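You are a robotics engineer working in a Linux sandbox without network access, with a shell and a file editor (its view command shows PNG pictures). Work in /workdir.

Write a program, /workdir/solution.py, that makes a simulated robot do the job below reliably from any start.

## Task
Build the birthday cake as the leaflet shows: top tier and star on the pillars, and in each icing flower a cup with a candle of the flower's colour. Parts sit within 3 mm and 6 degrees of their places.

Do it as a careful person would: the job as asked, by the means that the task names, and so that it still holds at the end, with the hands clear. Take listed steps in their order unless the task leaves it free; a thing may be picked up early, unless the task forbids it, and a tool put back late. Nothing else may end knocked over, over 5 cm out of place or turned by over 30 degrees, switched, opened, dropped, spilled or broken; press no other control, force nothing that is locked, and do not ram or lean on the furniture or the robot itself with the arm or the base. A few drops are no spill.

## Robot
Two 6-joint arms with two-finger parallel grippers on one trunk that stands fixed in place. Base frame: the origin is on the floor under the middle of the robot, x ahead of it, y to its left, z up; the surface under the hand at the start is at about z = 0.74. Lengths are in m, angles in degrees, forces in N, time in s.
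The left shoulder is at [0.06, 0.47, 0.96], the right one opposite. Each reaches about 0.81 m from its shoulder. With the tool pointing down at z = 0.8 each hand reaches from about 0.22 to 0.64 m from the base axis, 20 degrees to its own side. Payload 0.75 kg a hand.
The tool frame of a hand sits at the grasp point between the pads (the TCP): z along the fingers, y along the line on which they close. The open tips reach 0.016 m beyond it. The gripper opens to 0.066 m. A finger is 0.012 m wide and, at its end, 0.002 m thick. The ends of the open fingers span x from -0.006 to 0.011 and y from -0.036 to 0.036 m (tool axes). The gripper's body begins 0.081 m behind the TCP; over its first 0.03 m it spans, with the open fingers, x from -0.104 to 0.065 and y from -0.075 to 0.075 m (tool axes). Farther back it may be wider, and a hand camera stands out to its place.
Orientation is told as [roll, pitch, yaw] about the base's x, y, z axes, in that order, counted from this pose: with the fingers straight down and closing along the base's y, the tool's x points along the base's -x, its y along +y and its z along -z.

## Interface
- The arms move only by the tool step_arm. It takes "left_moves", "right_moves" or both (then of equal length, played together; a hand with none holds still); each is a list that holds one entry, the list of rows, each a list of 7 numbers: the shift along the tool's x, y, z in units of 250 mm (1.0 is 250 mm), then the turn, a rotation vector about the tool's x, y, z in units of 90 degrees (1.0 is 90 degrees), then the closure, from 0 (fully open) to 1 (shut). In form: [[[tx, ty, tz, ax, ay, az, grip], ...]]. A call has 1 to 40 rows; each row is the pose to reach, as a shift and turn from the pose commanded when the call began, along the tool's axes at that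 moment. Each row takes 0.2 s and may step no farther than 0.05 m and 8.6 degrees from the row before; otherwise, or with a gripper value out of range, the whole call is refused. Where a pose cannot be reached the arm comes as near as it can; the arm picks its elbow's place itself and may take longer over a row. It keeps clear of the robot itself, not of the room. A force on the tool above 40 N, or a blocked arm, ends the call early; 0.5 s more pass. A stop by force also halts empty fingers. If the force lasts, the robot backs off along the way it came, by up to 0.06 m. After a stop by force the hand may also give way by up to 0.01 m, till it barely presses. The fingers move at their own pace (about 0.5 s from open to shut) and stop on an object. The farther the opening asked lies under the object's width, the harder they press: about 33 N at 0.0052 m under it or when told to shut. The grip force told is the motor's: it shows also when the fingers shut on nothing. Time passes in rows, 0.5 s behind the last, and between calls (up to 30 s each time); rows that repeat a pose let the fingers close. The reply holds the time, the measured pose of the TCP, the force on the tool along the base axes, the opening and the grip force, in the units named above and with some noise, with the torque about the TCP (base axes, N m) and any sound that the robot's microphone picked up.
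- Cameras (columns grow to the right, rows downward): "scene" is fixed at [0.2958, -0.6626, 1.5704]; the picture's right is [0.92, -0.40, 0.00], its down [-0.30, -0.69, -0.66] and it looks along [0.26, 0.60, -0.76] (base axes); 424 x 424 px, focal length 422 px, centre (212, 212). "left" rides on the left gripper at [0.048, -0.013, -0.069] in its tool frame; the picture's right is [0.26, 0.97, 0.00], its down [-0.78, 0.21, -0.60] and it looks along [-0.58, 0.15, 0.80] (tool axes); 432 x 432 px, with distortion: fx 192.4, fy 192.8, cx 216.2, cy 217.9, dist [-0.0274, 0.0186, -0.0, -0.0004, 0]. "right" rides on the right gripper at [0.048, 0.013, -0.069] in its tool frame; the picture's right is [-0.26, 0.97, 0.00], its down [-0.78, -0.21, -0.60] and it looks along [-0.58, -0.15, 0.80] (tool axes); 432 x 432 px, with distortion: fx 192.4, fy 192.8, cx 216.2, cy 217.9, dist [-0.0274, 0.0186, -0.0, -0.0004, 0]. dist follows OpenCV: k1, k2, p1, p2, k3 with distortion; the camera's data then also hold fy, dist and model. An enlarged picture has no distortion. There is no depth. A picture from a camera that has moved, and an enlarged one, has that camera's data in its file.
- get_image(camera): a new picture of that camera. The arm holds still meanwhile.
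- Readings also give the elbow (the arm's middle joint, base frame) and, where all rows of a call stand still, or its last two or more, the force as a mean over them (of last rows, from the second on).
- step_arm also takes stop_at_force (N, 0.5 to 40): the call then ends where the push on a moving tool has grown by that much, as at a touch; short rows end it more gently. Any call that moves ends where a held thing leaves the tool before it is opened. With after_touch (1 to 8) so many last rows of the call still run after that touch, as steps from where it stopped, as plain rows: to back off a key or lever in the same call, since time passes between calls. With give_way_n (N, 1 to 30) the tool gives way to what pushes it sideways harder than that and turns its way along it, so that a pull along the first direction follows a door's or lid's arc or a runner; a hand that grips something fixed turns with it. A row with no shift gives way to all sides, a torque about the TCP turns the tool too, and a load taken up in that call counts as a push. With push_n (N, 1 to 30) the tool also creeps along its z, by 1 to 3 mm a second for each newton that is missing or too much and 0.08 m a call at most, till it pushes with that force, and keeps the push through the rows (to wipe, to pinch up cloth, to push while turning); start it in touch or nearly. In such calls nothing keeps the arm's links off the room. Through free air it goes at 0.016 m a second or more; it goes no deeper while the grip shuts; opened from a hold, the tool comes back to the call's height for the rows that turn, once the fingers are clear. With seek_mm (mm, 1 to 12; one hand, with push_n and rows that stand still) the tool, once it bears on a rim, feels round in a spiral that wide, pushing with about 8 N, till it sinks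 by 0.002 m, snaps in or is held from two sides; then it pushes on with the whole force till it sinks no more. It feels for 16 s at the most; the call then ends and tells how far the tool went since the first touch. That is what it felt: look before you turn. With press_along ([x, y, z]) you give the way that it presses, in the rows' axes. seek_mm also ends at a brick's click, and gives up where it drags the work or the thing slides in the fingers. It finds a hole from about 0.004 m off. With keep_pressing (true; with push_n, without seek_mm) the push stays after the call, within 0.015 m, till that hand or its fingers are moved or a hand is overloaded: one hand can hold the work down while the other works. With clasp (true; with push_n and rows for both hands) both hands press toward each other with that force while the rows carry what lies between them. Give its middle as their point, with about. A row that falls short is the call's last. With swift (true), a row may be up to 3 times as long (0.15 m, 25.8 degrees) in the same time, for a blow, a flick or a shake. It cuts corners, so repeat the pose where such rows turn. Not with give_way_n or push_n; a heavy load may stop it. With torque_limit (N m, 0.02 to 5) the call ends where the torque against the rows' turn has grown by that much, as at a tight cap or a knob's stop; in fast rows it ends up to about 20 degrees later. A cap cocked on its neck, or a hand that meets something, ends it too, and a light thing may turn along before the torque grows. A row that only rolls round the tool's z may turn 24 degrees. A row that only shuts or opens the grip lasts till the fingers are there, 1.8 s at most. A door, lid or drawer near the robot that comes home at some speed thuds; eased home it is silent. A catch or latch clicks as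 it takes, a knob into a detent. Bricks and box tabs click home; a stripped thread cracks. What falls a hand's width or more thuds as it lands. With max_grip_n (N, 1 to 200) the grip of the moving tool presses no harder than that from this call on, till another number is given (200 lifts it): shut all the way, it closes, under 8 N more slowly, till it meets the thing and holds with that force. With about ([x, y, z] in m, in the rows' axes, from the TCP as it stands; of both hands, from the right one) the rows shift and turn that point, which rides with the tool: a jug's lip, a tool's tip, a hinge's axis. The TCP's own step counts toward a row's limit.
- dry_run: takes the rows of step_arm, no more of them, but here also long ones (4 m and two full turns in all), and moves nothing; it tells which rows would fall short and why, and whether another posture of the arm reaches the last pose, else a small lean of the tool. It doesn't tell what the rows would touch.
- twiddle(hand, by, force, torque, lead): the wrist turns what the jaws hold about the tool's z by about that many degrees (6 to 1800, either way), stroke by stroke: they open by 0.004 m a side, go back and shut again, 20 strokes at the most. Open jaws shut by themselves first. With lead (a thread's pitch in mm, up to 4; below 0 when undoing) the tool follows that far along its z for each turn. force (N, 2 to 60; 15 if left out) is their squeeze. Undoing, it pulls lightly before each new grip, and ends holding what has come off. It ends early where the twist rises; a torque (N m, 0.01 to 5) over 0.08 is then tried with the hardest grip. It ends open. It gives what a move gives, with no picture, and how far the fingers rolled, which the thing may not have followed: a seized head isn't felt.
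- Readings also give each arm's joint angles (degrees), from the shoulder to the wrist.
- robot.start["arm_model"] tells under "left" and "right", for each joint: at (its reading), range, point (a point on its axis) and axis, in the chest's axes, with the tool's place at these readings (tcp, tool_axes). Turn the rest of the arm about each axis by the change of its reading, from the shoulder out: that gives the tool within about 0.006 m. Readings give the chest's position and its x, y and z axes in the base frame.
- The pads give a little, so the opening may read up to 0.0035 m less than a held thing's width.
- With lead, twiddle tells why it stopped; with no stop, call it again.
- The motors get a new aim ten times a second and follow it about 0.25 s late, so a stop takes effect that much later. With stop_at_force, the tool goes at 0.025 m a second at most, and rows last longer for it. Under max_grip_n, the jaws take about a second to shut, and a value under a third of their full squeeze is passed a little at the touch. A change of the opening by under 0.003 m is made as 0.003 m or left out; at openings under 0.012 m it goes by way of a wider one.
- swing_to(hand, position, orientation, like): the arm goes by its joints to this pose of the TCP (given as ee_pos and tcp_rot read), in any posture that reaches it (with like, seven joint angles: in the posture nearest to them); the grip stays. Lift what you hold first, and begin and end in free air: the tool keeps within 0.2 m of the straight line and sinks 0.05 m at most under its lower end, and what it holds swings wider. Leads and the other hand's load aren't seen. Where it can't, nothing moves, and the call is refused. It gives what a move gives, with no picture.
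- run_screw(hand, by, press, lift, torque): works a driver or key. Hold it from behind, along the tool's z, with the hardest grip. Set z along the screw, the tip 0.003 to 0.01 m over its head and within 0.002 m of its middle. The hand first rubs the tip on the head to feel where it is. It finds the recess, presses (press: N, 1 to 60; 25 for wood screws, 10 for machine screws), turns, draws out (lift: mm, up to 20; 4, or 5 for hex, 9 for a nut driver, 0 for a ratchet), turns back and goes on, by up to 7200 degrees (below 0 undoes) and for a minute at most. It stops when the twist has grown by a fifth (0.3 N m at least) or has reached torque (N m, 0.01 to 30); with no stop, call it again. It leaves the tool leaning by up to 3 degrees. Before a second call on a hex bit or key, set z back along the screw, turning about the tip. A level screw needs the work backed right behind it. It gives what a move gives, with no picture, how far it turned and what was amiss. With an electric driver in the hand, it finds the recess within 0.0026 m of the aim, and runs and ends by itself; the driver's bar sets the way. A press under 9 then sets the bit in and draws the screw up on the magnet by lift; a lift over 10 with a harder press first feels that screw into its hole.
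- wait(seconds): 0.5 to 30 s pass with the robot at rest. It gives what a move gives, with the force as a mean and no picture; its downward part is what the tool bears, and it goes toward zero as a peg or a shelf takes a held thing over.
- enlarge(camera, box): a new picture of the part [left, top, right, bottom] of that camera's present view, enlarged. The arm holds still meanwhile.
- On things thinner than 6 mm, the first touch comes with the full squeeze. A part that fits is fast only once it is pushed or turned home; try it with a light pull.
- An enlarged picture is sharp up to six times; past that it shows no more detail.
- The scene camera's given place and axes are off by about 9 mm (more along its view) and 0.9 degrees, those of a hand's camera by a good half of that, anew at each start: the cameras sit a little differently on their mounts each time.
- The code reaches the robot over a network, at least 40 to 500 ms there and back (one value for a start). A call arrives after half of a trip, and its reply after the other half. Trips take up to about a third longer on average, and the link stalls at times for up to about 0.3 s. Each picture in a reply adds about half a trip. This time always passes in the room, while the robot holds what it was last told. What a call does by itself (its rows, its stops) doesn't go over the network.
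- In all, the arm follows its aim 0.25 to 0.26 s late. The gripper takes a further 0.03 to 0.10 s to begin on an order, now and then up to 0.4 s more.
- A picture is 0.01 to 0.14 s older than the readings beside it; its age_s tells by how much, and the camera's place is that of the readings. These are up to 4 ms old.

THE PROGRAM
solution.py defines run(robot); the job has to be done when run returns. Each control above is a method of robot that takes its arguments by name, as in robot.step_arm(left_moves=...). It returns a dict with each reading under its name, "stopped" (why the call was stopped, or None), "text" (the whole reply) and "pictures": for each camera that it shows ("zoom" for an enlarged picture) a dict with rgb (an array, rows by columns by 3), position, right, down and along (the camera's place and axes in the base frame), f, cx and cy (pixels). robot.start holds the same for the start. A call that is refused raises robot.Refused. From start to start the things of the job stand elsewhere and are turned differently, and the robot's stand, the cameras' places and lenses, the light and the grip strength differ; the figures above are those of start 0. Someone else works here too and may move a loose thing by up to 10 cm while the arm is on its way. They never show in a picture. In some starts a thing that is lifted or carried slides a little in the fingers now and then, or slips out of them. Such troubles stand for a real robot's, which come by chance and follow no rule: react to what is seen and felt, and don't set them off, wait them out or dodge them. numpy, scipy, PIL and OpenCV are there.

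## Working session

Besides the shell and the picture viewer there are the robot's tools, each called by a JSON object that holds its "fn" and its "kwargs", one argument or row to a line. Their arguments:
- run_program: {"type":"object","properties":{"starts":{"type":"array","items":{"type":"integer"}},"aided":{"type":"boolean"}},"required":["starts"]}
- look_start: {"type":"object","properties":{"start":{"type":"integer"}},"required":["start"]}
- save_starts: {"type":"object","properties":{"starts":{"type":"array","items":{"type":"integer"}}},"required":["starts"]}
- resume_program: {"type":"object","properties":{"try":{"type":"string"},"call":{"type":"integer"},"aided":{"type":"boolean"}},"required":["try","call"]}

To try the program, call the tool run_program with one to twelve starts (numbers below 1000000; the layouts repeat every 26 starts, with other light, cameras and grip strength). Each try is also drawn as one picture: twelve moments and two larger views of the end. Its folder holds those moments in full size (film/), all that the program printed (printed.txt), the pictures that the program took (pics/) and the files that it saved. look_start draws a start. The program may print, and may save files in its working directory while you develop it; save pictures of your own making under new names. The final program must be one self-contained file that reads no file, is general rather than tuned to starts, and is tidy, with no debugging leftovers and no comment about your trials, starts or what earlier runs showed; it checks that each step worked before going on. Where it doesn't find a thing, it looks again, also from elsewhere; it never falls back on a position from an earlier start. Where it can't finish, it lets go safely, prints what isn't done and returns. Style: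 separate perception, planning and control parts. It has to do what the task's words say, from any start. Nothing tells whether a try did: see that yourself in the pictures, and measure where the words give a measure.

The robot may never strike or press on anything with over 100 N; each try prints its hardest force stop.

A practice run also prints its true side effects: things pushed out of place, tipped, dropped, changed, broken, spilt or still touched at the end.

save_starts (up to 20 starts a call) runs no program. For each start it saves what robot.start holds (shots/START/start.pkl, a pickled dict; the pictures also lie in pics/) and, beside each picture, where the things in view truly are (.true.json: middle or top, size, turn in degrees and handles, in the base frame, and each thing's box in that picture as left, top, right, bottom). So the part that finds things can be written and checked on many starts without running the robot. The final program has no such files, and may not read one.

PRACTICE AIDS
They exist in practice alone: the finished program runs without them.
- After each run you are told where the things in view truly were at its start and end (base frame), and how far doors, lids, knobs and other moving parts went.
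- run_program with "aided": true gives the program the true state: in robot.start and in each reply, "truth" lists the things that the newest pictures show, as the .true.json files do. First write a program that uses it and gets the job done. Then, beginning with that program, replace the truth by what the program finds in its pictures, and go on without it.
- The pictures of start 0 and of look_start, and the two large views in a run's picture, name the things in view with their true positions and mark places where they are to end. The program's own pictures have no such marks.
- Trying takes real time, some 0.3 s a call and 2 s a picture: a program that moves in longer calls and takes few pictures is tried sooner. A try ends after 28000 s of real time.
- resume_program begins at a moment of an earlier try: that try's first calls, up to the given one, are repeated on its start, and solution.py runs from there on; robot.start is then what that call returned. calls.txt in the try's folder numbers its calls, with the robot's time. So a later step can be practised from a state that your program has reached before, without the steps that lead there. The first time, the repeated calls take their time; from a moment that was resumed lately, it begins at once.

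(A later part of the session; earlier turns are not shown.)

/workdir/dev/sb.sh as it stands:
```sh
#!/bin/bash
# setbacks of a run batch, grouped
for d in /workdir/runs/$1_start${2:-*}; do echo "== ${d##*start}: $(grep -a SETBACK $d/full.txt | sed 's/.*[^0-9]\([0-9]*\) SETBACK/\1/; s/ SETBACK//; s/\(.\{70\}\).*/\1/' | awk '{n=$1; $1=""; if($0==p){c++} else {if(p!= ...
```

{"fn": "run_program", "kwargs": {
  "starts": [72,2019,131,132,135,136,140,143,144,145,146,149]
}}

```text
start 72: the program ran to its end; ended at 2301 s after 1479 calls; force stops 0; side effects: none; picture: runs/046_start72/film.png
truly, at the start (base frame, m): iced birthday cake middle [0.528, -0.016, 0.781], turned -149.0 degrees; spiked pillar middle [0.459, -0.234, 0.789], turned -96.0 degrees; spiked pillar middle [0.518, -0.24, 0.789], turned -96.0 degrees; spiked pillar middle [0.453, -0.289, 0.789], turned -96.0 degrees; spiked pillar middle [0.513, -0.295, 0.789], turned -96.0 degrees; separator plate middle [0.63, -0.281, 0.774], turned -96.0 degrees; small top tier middle [0.5, -0.371, 0.784], turned -96.0 degrees; gold star topper middle [0.65, -0.384, 0.774], turned -96.0 degrees; candle cup middle [0.707, 0.239, 0.747], turned 138.0 degrees; pink striped candle middle [0.58, 0.365, 0.773], turned -90.0 degrees; candle cup middle [0.453, 0.447, 0.747], turned -69.0 degrees; blue striped candle middle [0.645, 0.3, 0.773], turned -90.0 degrees; candle cup middle [0.612, 0.448, 0.747], turned 180.0 degrees; yellow striped candle middle [0.58, 0.235, 0.773], turned -90.0 degrees; candle cup middle [0.547, 0.483, 0.747], turned 148.0 degrees; candle cup middle [0.379, 0.238, 0.747], turned 165.0 degrees
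truly, at the end (base frame, m): iced birthday cake middle [0.502, -0.016, 0.781], turned -152.0 degrees; spiked pillar middle [0.513, 0.019, 0.832], turned -32.0 degrees; spiked pillar middle [0.537, -0.027, 0.832], turned 59.0 degrees; spiked pillar middle [0.467, -0.005, 0.832], turned 103.0 degrees; spiked pillar middle [0.491, -0.051, 0.832], turned 87.0 degrees; separator plate middle [0.502, -0.016, 0.886], turned -62.0 degrees; small top tier middle [0.502, -0.015, 0.9], turned -39.0 degrees; gold star topper middle [0.501, -0.015, 0.938], turned -153.0 degrees; pink striped candle middle [0.444, -0.046, 0.855], turned 18.0 degrees; candle cup middle [0.505, 0.05, 0.821], turned 125.0 degrees; blue striped candle middle [0.499, -0.081, 0.855], turned -44.0 degrees; candle cup middle [0.447, 0.019, 0.821], turned 45.0 degrees; yellow striped candle middle [0.557, -0.051, 0.855], turned -68.0 degrees; candle cup middle [0.499, -0.082, 0.821], turned 143.0 degrees; pink striped candle middle [0.56, 0.015, 0.855], turned 118.0 degrees; candle cup middle [0.558, -0.051, 0.821], turned -2.0 degrees
# setbacks 5 undone []

calls 1479 pics 235 sim 2301 real 2242 in calls 1669

start 2019: the program ran to its end; ended at 2061 s after 1448 calls; force stops 0; side effects: none; picture: runs/046_start2019/film.png
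truly, at the start (base frame, m): iced birthday cake middle [0.535, -0.097, 0.781], turned 179.0 degrees; spiked pillar middle [0.426, -0.398, 0.789], turned -81.0 degrees; spiked pillar middle [0.485, -0.389, 0.789], turned -81.0 degrees; spiked pillar middle [0.435, -0.453, 0.789], turned -81.0 degrees; spiked pillar middle [0.494, -0.443, 0.789], turned -81.0 degrees; separator plate middle [0.604, -0.401, 0.774], turned -81.0 degrees; small top tier middle [0.501, -0.52, 0.784], turned -81.0 degrees; gold star topper middle [0.649, -0.495, 0.774], turned -81.0 degrees; candle cup middle [0.51, 0.084, 0.759], turned -96.0 degrees; pink striped candle middle [0.58, 0.215, 0.773], turned -90.0 degrees; candle cup middle [0.445, 0.15, 0.759], turned -90.0 degrees; blue striped candle middle [0.645, 0.15, 0.773], turned -90.0 degrees; candle cup middle [0.384, 0.132, 0.747], turned -21.0 degrees; yellow striped candle middle [0.58, 0.085, 0.773], turned -90.0 degrees; candle cup middle [0.35, 0.255, 0.755], turned 57.0 degrees; pink striped candle middle [0.645, 0.085, 0.773], turned -90.0 degrees
truly, at the end (base frame, m): iced birthday cake middle [0.535, -0.094, 0.781], turned -177.0 degrees; spiked pillar middle [0.507, -0.069, 0.832], turned 33.0 degrees; spiked pillar middle [0.559, -0.067, 0.832], turned 136.0 degrees; spiked pillar middle [0.51, -0.121, 0.832], turned -163.0 degrees; spiked pillar middle [0.562, -0.118, 0.832], turned 160.0 degrees; separator plate middle [0.535, -0.094, 0.886], turned 93.0 degrees; small top tier middle [0.536, -0.094, 0.9], turned -96.0 degrees; gold star topper middle [0.535, -0.095, 0.938], turned 2.0 degrees; candle cup middle [0.499, -0.039, 0.821], turned -177.0 degrees; pink striped candle middle [0.469, -0.097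, 0.855], turned -177.0 degrees; candle cup middle [0.571, -0.149, 0.821], turned -54.0 degrees; blue striped candle middle [0.505, -0.153, 0.855], turned -116.0 degrees; candle cup middle [0.469, -0.097, 0.821], turned 95.0 degrees; yellow striped candle middle [0.571, -0.149, 0.855], turned -140.0 degrees; candle cup middle [0.601, -0.09, 0.821], turned -128.0 degrees; pink striped candle middle [0.6, -0.091, 0.855], turned -165.0 degrees
# setbacks 2 undone []

calls 1448 pics 234 sim 2061 real 2010 in calls 1475

start 131: the program ran to its end; ended at 1879 s after 1361 calls; force stops 0; side effects: none; picture: runs/046_start131/film.png
truly, at the start (base frame, m): iced birthday cake middle [0.509, 0.029, 0.781], turned 60.0 degrees; spiked pillar middle [0.381, -0.223, 0.789], turned -83.0 degrees; spiked pillar middle [0.441, -0.216, 0.789], turned -83.0 degrees; spiked pillar middle [0.388, -0.278, 0.789], turned -83.0 degrees; spiked pillar middle [0.447, -0.27, 0.789], turned -83.0 degrees; separator plate middle [0.558, -0.232, 0.774], turned -83.0 degrees; small top tier middle [0.451, -0.347, 0.784], turned -83.0 degrees; gold star topper middle [0.6, -0.328, 0.774], turned -83.0 degrees; candle cup middle [0.361, 0.169, 0.747], turned -20.0 degrees; candle cup middle [0.419, 0.209, 0.747], turned 177.0 degrees; blue striped candle middle [0.595, 0.35, 0.773], turned -90.0 degrees; candle cup middle [0.54, 0.159, 0.747], turned 178.0 degrees; yellow striped candle middle [0.53, 0.285, 0.773], turned -90.0 degrees; candle cup middle [0.338, 0.345, 0.747], turned 1.0 degrees; candle cup middle [0.33, 0.391, 0.747], turned 22.0 degrees; blue striped candle middle [0.53, 0.35, 0.773], turned -90.0 degrees
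truly, at the end (base frame, m): iced birthday cake middle [0.486, 0.02, 0.781], turned 53.0 degrees; spiked pillar middle [0.491, -0.017, 0.832], turned -4.0 degrees; spiked pillar middle [0.522, 0.025, 0.832], turned 177.0 degrees; spiked pillar middle [0.449, 0.014, 0.832], turned 8.0 degrees; spiked pillar middle [0.48, 0.056, 0.832], turned 21.0 degrees; separator plate middle [0.486, 0.02, 0.886], turned -37.0 degrees; small top tier middle [0.486, 0.02, 0.9], turned -174.0 degrees; gold star topper middle [0.485, 0.021, 0.938], turned -127.0 degrees; candle cup middle [0.421, 0.028, 0.821], turned -29.0 degrees; pink striped candle middle [0.447, -0.033, 0.855], turned 14.0 degrees; candle cup middle [0.46, 0.08, 0.821], turned 158.0 degrees; blue striped candle middle [0.512, -0.041, 0.855], turned 112.0 degrees; candle cup middle [0.551, 0.012, 0.821], turned -21.0 degrees; yellow striped candle middle [0.551, 0.011, 0.855], turned 83.0 degrees; candle cup middle [0.512, -0.041, 0.821], turned 38.0 degrees; pink striped candle middle [0.525, 0.072, 0.855], turned 84.0 degrees
# setbacks 2 undone []

calls 1361 pics 230 sim 1879 real 1959 in calls 1385

start 132: the program ran to its end; ended at 2010 s after 1337 calls; force stops 0; side effects: none; picture: runs/046_start132/film.png
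truly, at the start (base frame, m): iced birthday cake middle [0.392, -0.1, 0.781], turned 116.0 degrees; spiked pillar middle [0.373, -0.317, 0.789], turned -87.0 degrees; spiked pillar middle [0.433, -0.313, 0.789], turned -87.0 degrees; spiked pillar middle [0.376, -0.372, 0.789], turned -87.0 degrees; spiked pillar middle [0.436, -0.368, 0.789], turned -87.0 degrees; separator plate middle [0.55, -0.337, 0.774], turned -87.0 degrees; small top tier middle [0.436, -0.445, 0.784], turned -87.0 degrees; gold star topper middle [0.585, -0.435, 0.774], turned -87.0 degrees; candle cup middle [0.528, 0.133, 0.747], turned 82.0 degrees; candle cup middle [0.392, 0.369, 0.747], turned -99.0 degrees; blue striped candle middle [0.545, 0.25, 0.773], turned -90.0 degrees; candle cup middle [0.412, 0.128, 0.747], turned 94.0 degrees; yellow striped candle middle [0.48, 0.185, 0.773], turned -90.0 degrees; candle cup middle [0.287, 0.195, 0.747], turned -165.0 degrees; pink striped candle middle [0.545, 0.185, 0.773], turned -90.0 degrees; candle cup middle [0.278, 0.301, 0.747], turned -35.0 degrees
truly, at the end (base frame, m): iced birthday cake middle [0.392, -0.101, 0.781], turned 115.0 degrees; spiked pillar middle [0.357, -0.089, 0.832], turned 7.0 degrees; spiked pillar middle [0.404, -0.066, 0.832], turned -5.0 degrees; spiked pillar middle [0.38, -0.136, 0.832], turned -161.0 degrees; spiked pillar middle [0.427, -0.113, 0.832], turned -134.0 degrees; separator plate middle [0.392, -0.101, 0.886], turned -64.0 degrees; small top tier middle [0.393, -0.101, 0.9], turned -93.0 degrees; gold star topper middle [0.392, -0.099, 0.938], turned -65.0 degrees; candle cup middle [0.458, -0.107, 0.821], turned 12.0 degrees; pink striped candle middle [0.364, -0.041, 0.855],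 turned -93.0 degrees; candle cup middle [0.354, -0.155, 0.821], turned -35.0 degrees; blue striped candle middle [0.326, -0.096, 0.855], turned -166.0 degrees; candle cup middle [0.364, -0.041, 0.821], turned -158.0 degrees; yellow striped candle middle [0.353, -0.155, 0.855], turned 5.0 degrees; candle cup middle [0.429, -0.047, 0.821], turned -43.0 degrees; pink striped candle middle [0.42, -0.16, 0.855], turned 33.0 degrees
# setbacks 1 undone []

calls 1337 pics 265 sim 2009 real 2034 in calls 1408

start 135: the program ran to its end; ended at 2112 s after 1512 calls; force stops 0; side effects: none; picture: runs/046_start135/film.png
truly, at the start (base frame, m): iced birthday cake middle [0.394, 0.02, 0.781], turned 62.0 degrees; spiked pillar middle [0.269, -0.211, 0.789], turned -87.0 degrees; spiked pillar middle [0.328, -0.208, 0.789], turned -87.0 degrees; spiked pillar middle [0.272, -0.266, 0.789], turned -87.0 degrees; spiked pillar middle [0.332, -0.262, 0.789], turned -87.0 degrees; separator plate middle [0.445, -0.231, 0.774], turned -87.0 degrees; small top tier middle [0.331, -0.34, 0.784], turned -87.0 degrees; gold star topper middle [0.481, -0.329, 0.774], turned -87.0 degrees; candle cup middle [0.615, 0.409, 0.747], turned -61.0 degrees; pink striped candle middle [0.43, 0.415, 0.773], turned -90.0 degrees; candle cup middle [0.221, 0.505, 0.747], turned -160.0 degrees; blue striped candle middle [0.495, 0.35, 0.773], turned -90.0 degrees; candle cup middle [0.356, 0.472, 0.747], turned -88.0 degrees; yellow striped candle middle [0.43, 0.285, 0.773], turned -90.0 degrees; candle cup middle [0.553, 0.308, 0.747], turned 117.0 degrees; pink striped candle middle [0.495, 0.285, 0.773], turned -90.0 degrees
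truly, at the end (base frame, m): iced birthday cake middle [0.394, 0.016, 0.781], turned 57.0 degrees; spiked pillar middle [0.401, -0.02, 0.832], turned 29.0 degrees; spiked pillar middle [0.43, 0.023, 0.832], turned 41.0 degrees; spiked pillar middle [0.358, 0.008, 0.832], turned 26.0 degrees; spiked pillar middle [0.387, 0.052, 0.832], turned 10.0 degrees; separator plate middle [0.394, 0.016, 0.886], turned -124.0 degrees; small top tier middle [0.394, 0.017, 0.9], turned 38.0 degrees; gold star topper middle [0.393, 0.015, 0.938], turned 57.0 degrees; pink striped candle middle [0.357, -0.037, 0.855], turned 39.0 degrees; candle cup middle [0.423, -0.042, 0.821], turned -78.0 degrees; candle cup middle [0.46, 0.012, 0.821], turned 3.0 degrees; yellow striped candle middle [0.328, 0.019, 0.855], turned 108.0 degrees; candle cup middle [0.43, 0.071, 0.821], turned 12.0 degrees; pink striped candle middle [0.43, 0.071, 0.855], turned -73.0 degrees; candle cup middle [0.328, 0.02, 0.821], turned 68.0 degrees; blue striped candle middle [0.424, -0.042, 0.855], turned 48.0 degrees
# setbacks 2 undone []

calls 1512 pics 274 sim 2112 real 2091 in calls 1462

start 136: the program ran to its end; ended at 2079 s after 1486 calls; force stops 0; side effects: none; picture: runs/046_start136/film.png
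truly, at the start (base frame, m): iced birthday cake middle [0.41, -0.115, 0.781], turned -147.0 degrees; spiked pillar middle [0.382, -0.332, 0.789], turned -92.0 degrees; spiked pillar middle [0.381, -0.387, 0.789], turned -92.0 degrees; separator plate middle [0.556, -0.367, 0.774], turned -92.0 degrees; small top tier middle [0.433, -0.466, 0.784], turned -92.0 degrees; pink striped candle middle [0.48, 0.265, 0.773], turned -90.0 degrees; candle cup middle [0.279, 0.135, 0.747], turned 25.0 degrees; blue striped candle middle [0.545, 0.2, 0.773], turned -90.0 degrees; candle cup middle [0.278, 0.188, 0.747], turned 107.0 degrees; yellow striped candle middle [0.48, 0.135, 0.773], turned -90.0 degrees; candle cup middle [0.441, 0.027, 0.755], turned -65.0 degrees; pink striped candle middle [0.545, 0.135, 0.773], turned -90.0 degrees; candle cup middle [0.651, 0.155, 0.747], turned 93.0 degrees; blue striped candle middle [0.48, 0.2, 0.773], turned -90.0 degrees; candle cup middle [0.605, 0.211, 0.747], turned 177.0 degrees; yellow striped candle middle [0.545, 0.265, 0.773], turned -90.0 degrees
truly, at the end (base frame, m): iced birthday cake middle [0.413, -0.11, 0.781], turned -153.0 degrees; spiked pillar middle [0.378, -0.099, 0.832], turned -5.0 degrees; spiked pillar middle [0.424, -0.075, 0.832], turned 28.0 degrees; spiked pillar middle [0.402, -0.145, 0.832], turned -162.0 degrees; spiked pillar middle [0.448, -0.121, 0.832], turned 178.0 degrees; separator plate middle [0.413, -0.11, 0.886], turned 118.0 degrees; small top tier middle [0.433, -0.466, 0.784], turned -92.0 degrees; gold star topper middle [0.583, -0.468, 0.774], turned -92.0 degrees; candle cup middle [0.471, -0.079, 0.821], turned 4.0 degrees; pink striped candle middle [0.471, -0.079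, 0.855], turned -71.0 degrees; candle cup middle [0.416, -0.045, 0.821], turned -19.0 degrees; blue striped candle middle [0.416, -0.045, 0.855], turned 78.0 degrees; candle cup middle [0.41, -0.176, 0.821], turned -16.0 degrees; yellow striped candle middle [0.468, -0.145, 0.855], turned 0.0 degrees; candle cup middle [0.469, -0.145, 0.821], turned -153.0 degrees; pink striped candle middle [0.355, -0.14, 0.855], turned -3.0 degrees
# setbacks 1 undone ['tier', 'star']

calls 1486 pics 313 sim 2079 real 2141 in calls 1366

start 140: the program ran to its end; ended at 1807 s after 1189 calls; force stops 0; side effects: none; picture: runs/046_start140/film.png
truly, at the start (base frame, m): iced birthday cake middle [0.385, -0.064, 0.781], turned -3.0 degrees; spiked pillar middle [0.331, -0.302, 0.789], turned -102.0 degrees; spiked pillar middle [0.39, -0.314, 0.789], turned -102.0 degrees; spiked pillar middle [0.32, -0.355, 0.789], turned -102.0 degrees; spiked pillar middle [0.379, -0.367, 0.789], turned -102.0 degrees; separator plate middle [0.497, -0.366, 0.774], turned -102.0 degrees; small top tier middle [0.359, -0.442, 0.784], turned -102.0 degrees; gold star topper middle [0.506, -0.47, 0.774], turned -102.0 degrees; candle cup middle [0.256, 0.233, 0.747], turned -84.0 degrees; pink striped candle middle [0.48, 0.265, 0.773], turned -90.0 degrees; candle cup middle [0.602, 0.176, 0.747], turned 151.0 degrees; blue striped candle middle [0.545, 0.2, 0.773], turned -90.0 degrees; candle cup middle [0.291, 0.135, 0.747], turned -14.0 degrees; yellow striped candle middle [0.48, 0.135, 0.773], turned -90.0 degrees; candle cup middle [0.625, 0.148, 0.747], turned -85.0 degrees; pink striped candle middle [0.545, 0.135, 0.773], turned -90.0 degrees
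truly, at the end (base frame, m): iced birthday cake middle [0.386, -0.064, 0.781], turned -3.0 degrees; spiked pillar middle [0.361, -0.036, 0.832], turned 15.0 degrees; spiked pillar middle [0.413, -0.039, 0.832], turned 24.0 degrees; spiked pillar middle [0.358, -0.088, 0.832], turned 35.0 degrees; spiked pillar middle [0.41, -0.091, 0.832], turned -176.0 degrees; separator plate middle [0.386, -0.063, 0.886], turned -3.0 degrees; small top tier middle [0.387, -0.063, 0.9], turned -164.0 degrees; gold star topper middle [0.387, -0.062, 0.938], turned -3.0 degrees; candle cup middle [0.356, -0.005, 0.821], turned -152.0 degrees; pink striped candle middle [0.32, -0.06, 0.855], turned 48.0 degrees; candle cup middle [0.349, -0.119, 0.821], turned 18.0 degrees; blue striped candle middle [0.421, -0.009, 0.855], turned 87.0 degrees; candle cup middle [0.416, -0.123, 0.821], turned -160.0 degrees; yellow striped candle middle [0.416, -0.123, 0.855], turned 18.0 degrees; candle cup middle [0.452, -0.067, 0.821], turned 177.0 degrees; pink striped candle middle [0.451, -0.067, 0.855], turned 126.0 degrees
# setbacks 0 undone []

calls 1189 pics 217 sim 1807 real 1824 in calls 1294

start 143: the program ran to its end; ended at 2837 s after 1985 calls; force stops 0; side effects: none; picture: runs/046_start143/film.png
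truly, at the start (base frame, m): iced birthday cake middle [0.478, -0.045, 0.781], turned 127.0 degrees; spiked pillar middle [0.393, -0.288, 0.789], turned -86.0 degrees; spiked pillar middle [0.453, -0.284, 0.789], turned -86.0 degrees; spiked pillar middle [0.396, -0.343, 0.789], turned -86.0 degrees; spiked pillar middle [0.456, -0.339, 0.789], turned -86.0 degrees; separator plate middle [0.569, -0.307, 0.774], turned -86.0 degrees; small top tier middle [0.456, -0.416, 0.784], turned -86.0 degrees; gold star topper middle [0.606, -0.405, 0.774], turned -86.0 degrees; candle cup middle [0.514, 0.082, 0.755], turned 155.0 degrees; pink striped candle middle [0.53, 0.315, 0.773], turned -90.0 degrees; candle cup middle [0.401, 0.37, 0.747], turned -110.0 degrees; blue striped candle middle [0.595, 0.25, 0.773], turned -90.0 degrees; candle cup middle [0.395, 0.098, 0.747], turned 20.0 degrees; yellow striped candle middle [0.53, 0.185, 0.773], turned -90.0 degrees; candle cup middle [0.46, 0.315, 0.759], turned -90.0 degrees; pink striped candle middle [0.595, 0.185, 0.773], turned -90.0 degrees
truly, at the end (base frame, m): iced birthday cake middle [0.471, -0.05, 0.781], turned 123.0 degrees; spiked pillar middle [0.435, -0.042, 0.832], turned 35.0 degrees; spiked pillar middle [0.478, -0.013, 0.832], turned 97.0 degrees; spiked pillar middle [0.463, -0.085, 0.832], turned 175.0 degrees; spiked pillar middle [0.507, -0.057, 0.832], turned 138.0 degrees; separator plate middle [0.471, -0.049, 0.886], turned 124.0 degrees; small top tier middle [0.472, -0.048, 0.9], turned -104.0 degrees; gold star topper middle [0.47, -0.049, 0.938], turned -57.0 degrees; candle cup middle [0.435, 0.005, 0.821], turned 132.0 degrees; pink striped candle middle [0.507, -0.105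, 0.855], turned -102.0 degrees; candle cup middle [0.537, -0.046, 0.821], turned -87.0 degrees; blue striped candle middle [0.537, -0.045, 0.855], turned 114.0 degrees; candle cup middle [0.441, -0.108, 0.821], turned 44.0 degrees; yellow striped candle middle [0.441, -0.108, 0.855], turned 18.0 degrees; candle cup middle [0.501, 0.01, 0.821], turned -23.0 degrees; pink striped candle middle [0.435, 0.005, 0.855], turned 152.0 degrees
 ["right joints allow a turn about the tool's z of: [40.0, -300.0]", 'stopped in row 2 (right hand): the held thing left the tool; the commanded pose is now the measured one']
# setbacks 23 undone []

calls 1985 pics 355 sim 2837 real 2473 in calls 1791

start 144: the program ran to its end; ended at 1763 s after 1041 calls; force stops 2, the hardest at 40 N; side effects: none; picture: runs/046_start144/film.png
truly, at the start (base frame, m): iced birthday cake middle [0.414, -0.137, 0.781], turned -153.0 degrees; spiked pillar middle [0.349, -0.38, 0.789], turned -84.0 degrees; spiked pillar middle [0.409, -0.375, 0.789], turned -84.0 degrees; spiked pillar middle [0.354, -0.435, 0.789], turned -84.0 degrees; spiked pillar middle [0.414, -0.429, 0.789], turned -84.0 degrees; separator plate middle [0.526, -0.393, 0.774], turned -84.0 degrees; small top tier middle [0.416, -0.506, 0.784], turned -84.0 degrees; gold star topper middle [0.566, -0.49, 0.774], turned -84.0 degrees; candle cup middle [0.607, 0.246, 0.747], turned -24.0 degrees; pink striped candle middle [0.48, 0.265, 0.773], turned -90.0 degrees; candle cup middle [0.271, 0.128, 0.747], turned 98.0 degrees; blue striped candle middle [0.545, 0.2, 0.773], turned -90.0 degrees; candle cup middle [0.251, 0.192, 0.755], turned 45.0 degrees; yellow striped candle middle [0.48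, 0.135, 0.773], turned -90.0 degrees; candle cup middle [0.357, 0.029, 0.755], turned 57.0 degrees; pink striped candle middle [0.545, 0.135, 0.773], turned -90.0 degrees
truly, at the end (base frame, m): iced birthday cake middle [0.408, -0.027, 0.781], turned -152.0 degrees; spiked pillar middle [0.373, -0.016, 0.832], turned -2.0 degrees; spiked pillar middle [0.419, 0.008, 0.832], turned 4.0 degrees; spiked pillar middle [0.398, -0.062, 0.832], turned -117.0 degrees; spiked pillar middle [0.443, -0.038, 0.832], turned -131.0 degrees; separator plate middle [0.526, -0.393, 0.774], turned -84.0 degrees; small top tier middle [0.474, -0.518, 0.784], turned -82.0 degrees; gold star topper middle [0.566, -0.49, 0.774], turned -84.0 degrees; candle cup middle [0.411, 0.039, 0.821], turned 150.0 degrees; pink striped candle middle [0.48, 0.265, 0.773], turned -90.0 degrees; candle cup middle [0.352, 0.008, 0.821], turned 79.0 degrees; blue striped candle middle [0.545, 0.2, 0.773], turned -90.0 degrees; candle cup middle [0.35, -0.058, 0.821], turned 177.0 degrees; yellow striped candle middle [0.48, 0.135, 0.773], turned -90.0 degrees; candle cup middle [0.464, -0.062, 0.821], turned 51.0 degrees; pink striped candle middle [0.545, 0.135, 0.773], turned -90.0 degrees
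ard: thud', 'stops so far: 1, the hardest at 40 N']
# setbacks 46 undone ['cup', 'plate', 'tier', 'star', 'pink candle', 'pink candle', 'blue candle', 'blue candle', 'yellow candle', 'yellow candle']

calls 1041 pics 190 sim 1763 real 1986 in calls 1161

start 145: the program ran to its end; ended at 1546 s after 1213 calls; force stops 0; side effects: none; picture: runs/046_start145/film.png
truly, at the start (base frame, m): iced birthday cake middle [0.461, -0.07, 0.781], turned 162.0 degrees; spiked pillar middle [0.38, -0.264, 0.789], turned -92.0 degrees; spiked pillar middle [0.44, -0.265, 0.789], turned -92.0 degrees; spiked pillar middle [0.378, -0.319, 0.789], turned -92.0 degrees; spiked pillar middle [0.438, -0.32, 0.789], turned -92.0 degrees; separator plate middle [0.554, -0.299, 0.774], turned -92.0 degrees; small top tier middle [0.431, -0.397, 0.784], turned -92.0 degrees; gold star topper middle [0.581, -0.4, 0.774], turned -92.0 degrees; candle cup middle [0.407, 0.108, 0.747], turned -36.0 degrees; pink striped candle middle [0.48, 0.315, 0.773], turned -90.0 degrees; candle cup middle [0.345, 0.25, 0.759], turned -90.0 degrees; blue striped candle middle [0.545, 0.25, 0.773], turned -90.0 degrees; candle cup middle [0.617, 0.199, 0.747], turned -83.0 degrees; yellow striped candle middle [0.48, 0.185, 0.773], turned -90.0 degrees; candle cup middle [0.601, 0.372, 0.747], turned 34.0 degrees; pink striped candle middle [0.545, 0.185, 0.773], turned -90.0 degrees
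truly, at the end (base frame, m): iced birthday cake middle [0.466, -0.071, 0.781], turned 163.0 degrees; spiked pillar middle [0.482, -0.103, 0.832], turned -158.0 degrees; spiked pillar middle [0.433, -0.087, 0.832], turned 27.0 degrees; spiked pillar middle [0.448, -0.038, 0.832], turned 21.0 degrees; separator plate middle [0.466, -0.071, 0.886], turned -107.0 degrees; small top tier middle [0.466, -0.07, 0.9], turned -177.0 degrees; gold star topper middle [0.465, -0.07, 0.938], turned 165.0 degrees; candle cup middle [0.48, -0.135, 0.821], turned -152.0 degrees; pink striped candle middle [0.403, -0.051, 0.855], turned 64.0 degrees; candle cup middle [0.403, -0.051, 0.821], turned 92.0 degrees; blue striped candle middle [0.514, -0.025, 0.855], turned 93.0 degrees; candle cup middle [0.417, -0.115, 0.821], turned -37.0 degrees; yellow striped candle middle [0.48, -0.134, 0.855], turned 6.0 degrees; candle cup middle [0.528, -0.09, 0.821], turned 44.0 degrees; pink striped candle middle [0.528, -0.089, 0.855], turned 131.0 degrees; candle cup middle [0.514, -0.025, 0.821], turned -19.0 degrees
# setbacks 0 undone []

calls 1213 pics 215 sim 1546 real 1674 in calls 1176

start 146: the program ran to its end; ended at 1799 s after 1330 calls; force stops 0; side effects: none; picture: runs/046_start146/film.png
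truly, at the start (base frame, m): iced birthday cake middle [0.443, -0.103, 0.781], turned -38.0 degrees; spiked pillar middle [0.359, -0.364, 0.789], turned -83.0 degrees; spiked pillar middle [0.419, -0.357, 0.789], turned -83.0 degrees; spiked pillar middle [0.366, -0.419, 0.789], turned -83.0 degrees; spiked pillar middle [0.425, -0.412, 0.789], turned -83.0 degrees; separator plate middle [0.536, -0.373, 0.774], turned -83.0 degrees; small top tier middle [0.429, -0.489, 0.784], turned -83.0 degrees; gold star topper middle [0.578, -0.469, 0.774], turned -83.0 degrees; candle cup middle [0.562, 0.017, 0.747], turned -165.0 degrees; pink striped candle middle [0.48, 0.265, 0.773], turned -90.0 degrees; candle cup middle [0.244, 0.174, 0.755], turned 122.0 degrees; blue striped candle middle [0.545, 0.2, 0.773], turned -90.0 degrees; candle cup middle [0.609, 0.286, 0.747], turned -104.0 degrees; yellow striped candle middle [0.48, 0.135, 0.773], turned -90.0 degrees; candle cup middle [0.339, 0.358, 0.747], turned -81.0 degrees; pink striped candle middle [0.545, 0.135, 0.773], turned -90.0 degrees
truly, at the end (base frame, m): iced birthday cake middle [0.445, -0.099, 0.781], turned -41.0 degrees; spiked pillar middle [0.447, -0.135, 0.832], turned -175.0 degrees; spiked pillar middle [0.481, -0.095, 0.832], turned 173.0 degrees; spiked pillar middle [0.408, -0.101, 0.832], turned 27.0 degrees; spiked pillar middle [0.442, -0.062, 0.832], turned 51.0 degrees; separator plate middle [0.445, -0.099, 0.886], turned 140.0 degrees; small top tier middle [0.445, -0.098, 0.9], turned -96.0 degrees; gold star topper middle [0.444, -0.099, 0.938], turned 139.0 degrees; candle cup middle [0.457, -0.034, 0.821], turned 53.0 degrees; pink striped candle middle [0.395, -0.056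, 0.855], turned 53.0 degrees; candle cup middle [0.382, -0.12, 0.821], turned -106.0 degrees; blue striped candle middle [0.506, -0.076, 0.855], turned 129.0 degrees; candle cup middle [0.507, -0.076, 0.821], turned 49.0 degrees; yellow striped candle middle [0.457, -0.034, 0.855], turned -80.0 degrees; candle cup middle [0.495, -0.141, 0.821], turned 56.0 degrees; pink striped candle middle [0.495, -0.141, 0.855], turned -157.0 degrees
# setbacks 0 undone []

calls 1330 pics 225 sim 1799 real 1954 in calls 1405

start 149: the program ran to its end; ended at 1716 s after 1254 calls; force stops 0; side effects: none; picture: runs/046_start149/film.png
truly, at the start (base frame, m): iced birthday cake middle [0.365, -0.113, 0.781], turned 164.0 degrees; spiked pillar middle [0.276, -0.436, 0.789], turned -69.0 degrees; spiked pillar middle [0.332, -0.415, 0.789], turned -69.0 degrees; spiked pillar middle [0.296, -0.488, 0.789], turned -69.0 degrees; spiked pillar middle [0.352, -0.466, 0.789], turned -69.0 degrees; separator plate middle [0.45, -0.401, 0.774], turned -68.0 degrees; small top tier middle [0.375, -0.539, 0.784], turned -69.0 degrees; gold star topper middle [0.514, -0.483, 0.774], turned -69.0 degrees; candle cup middle [0.244, 0.092, 0.747], turned -137.0 degrees; pink striped candle middle [0.43, 0.265, 0.773], turned -90.0 degrees; candle cup middle [0.518, 0.084, 0.747], turned -75.0 degrees; blue striped candle middle [0.495, 0.2, 0.773], turned -90.0 degrees; candle cup middle [0.59, 0.265, 0.755], turned 157.0 degrees; yellow striped candle middle [0.43, 0.135, 0.773], turned -90.0 degrees; candle cup middle [0.425, 0.019, 0.747], turned -129.0 degrees; pink striped candle middle [0.495, 0.135, 0.773], turned -90.0 degrees
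truly, at the end (base frame, m): iced birthday cake middle [0.365, -0.113, 0.781], turned 164.0 degrees; spiked pillar middle [0.383, -0.145, 0.832], turned -89.0 degrees; spiked pillar middle [0.334, -0.13, 0.832], turned 50.0 degrees; spiked pillar middle [0.398, -0.095, 0.832], turned -122.0 degrees; separator plate middle [0.365, -0.112, 0.886], turned 74.0 degrees; small top tier middle [0.365, -0.112, 0.9], turned -82.0 degrees; gold star topper middle [0.364, -0.111, 0.938], turned 162.0 degrees; pink striped candle middle [0.429, -0.131, 0.855], turned -73.0 degrees; candle cup middle [0.429, -0.131, 0.821], turned 99.0 degrees; blue striped candle middle [0.413, -0.068, 0.855], turned -76.0 degrees; candle cup middle [0.381, -0.177, 0.821], turned -61.0 degrees; yellow striped candle middle [0.35, -0.049, 0.855], turned 95.0 degrees; candle cup middle [0.302, -0.095, 0.821], turned 123.0 degrees; pink striped candle middle [0.302, -0.095, 0.855], turned -145.0 degrees; candle cup middle [0.413, -0.067, 0.821], turned -31.0 degrees; blue striped candle middle [0.318, -0.159, 0.855], turned 46.0 degrees
# setbacks 2 undone []

calls 1254 pics 229 sim 1716 real 1884 in calls 1291
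```

```bash
cd /workdir; dev/sb.sh 046; grep -a -n "tier\|fixtures\|calibrated" runs/046_start136/full.txt | cut -c1-260 | head -40
```

```text
== 131: 477 the cup did not go in;1288 the yellow candle did not go in
== 132: 764 the cup could not be handed over
== 135: 536 a cup is no longer where it was;709 a cup is not seen in its place
== 136: 514 a cup is no longer where it was
== 140: 
== 143: 399 a cup slipped out of the fingers;469 the cup did not go in;574 a cup slipped out of the fingers;729 a cup has shifted;734 a cup is no longer where it was;785 a cup sticks in its hole;801 a cup could not be taken;823 the arm was stopped: stopped in row 2 (left hand): the held thing;831 a cup is no longer where it was;1000 the cake could not be pushed;1074 a cup has shifted;1087 a cup could not be taken x6;1424 a candle is no longer where it was x3;1698 a candle could not be taken;1774 a candle is no longer where it was x2
== 144: 587 no move was found that has room;641 a cup could not be taken;676 the arm was stopped: stopped in row 2 (right hand): the force on t;689 a cup could not be taken x5;874 the arm was stopped: stopped in row 6 (left hand): the force on th;879 a cup slipped out of the fingers;1040 no move was found that has room x36
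== 145: 
== 146: 
== 149: 969 the pink candle did not go in x2
== 2019: 475 a cup has shifted;850 the cup did not go in
== 72: 209 the pillar did not go in;962 a tier is no longer where it was;1260 the right camera cannot be brought to look there x3
1:32 calibrated right 9 1 1.7 1.2 0.0;
2:c: -4.3; c: 5.1; 59 calibrated left 9 1 0.0 1.1 0.9;
3:64 calibrated right 1 1 1.7 1.2 0.0;
4:86 fixtures board board leaflet 0.22
10:f: [0.24/323] 117 examined tier 0.97 414.1 -466.0 789.3; None False
11:f: [0.23/384] 122 examined tier 0.17 226.1 706.0 764.6; None False
12:f: [0.26/334] 128 examined tier 0.15 488.1 622.0 769.3; None False
13:f: [0.25/353] 134 examined tier 0.15 416.1 42.0 769.3; None False
179:943 fixtures board board leaflet 0.22
180:f: [0.24/347] 948 examined tier 0.93 402.1 -460.0 789.3; None False
181:f: [0.28/132] 953 examined tier 0.55 372.1 36.0 851.3; None False
182:f: [0.43/93] f: [0.38/111] 962 examined tier 0.47 404.1 -140.0 846.6; None False
183:f: [0.61/27] f: [0.40/148] f: [0.30/253] 972 examined tier 0.45 452.1 -10.0 764.6; None False
184:@972 992 fixtures board board leaflet 0.22
185:f: [0.20/379] 996 examined tier 0.95 406.1 -468.0 789.3; None False
186:f: [0.45/91] f: [0.24/337] 1005 examined tier 0.71 356.1 -98.0 846.6; None False
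187:f: [0.34/104] 1011 examined tier 0.64 376.1 22.0 851.3; None False
188:f: [0.42/36] f: [0.34/365] 1020 examined tier 0.59 408.1 -128.0 846.6; None False
189:@1020 1031 fixtures board board leaflet 0.22
190:f: [0.24/342] 1035 examined tier 0.96 418.1 -468.0 789.3; None False
191:f: [0.29/350] 1041 examined tier 0.48 664.1 -306.0 764.6; None False
192:f: [0.27/361] 1046 examined tier 0.34 660.1 -246.0 764.6; None False
193:f: [0.44/86] f: [0.41/199] f: [0.41/210] 1055 examined tier 0.33 416.1 -140.0 769.3; None False
194:@1055 1075 fixtures board board leaflet 0.22
195:c: -10.0; c: -3.2; f: [0.26/352] 1083 examined tier 0.93 398.1 -464.0 789.3; None False
196:f: [0.40/84] f: [0.47/97] f: [0.47/80] 1095 examined tier 0.79 364.1 -132.0 851.3; None False
197:f: [0.57/46] f: [0.21/335] 1105 examined tier 0.71 372.1 14.0 851.3; None False
198:f: [0.28/383] 1110 examined tier 0.52 660.1 -310.0 769.3; None False
199:@1110 1130 fixtures board board leaflet 0.22
200:f: [0.22/379] 1135 examined tier 0.94 414.1 -460.0 789.3; None False
201:f: [0.49/55] f: [0.22/351] 1143 examined tier 0.73 376.1 18.0 851.3; None False
202:f: [0.38/121] 1150 examined tier 0.68 372.1 -130.0 851.3; None False
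203:f: [0.30/327] 1155 examined tier 0.63 426.1 -106.0 851.3; None False
288:Not done: tier, star.
289:# setbacks 1 undone ['tier', 'star']
```

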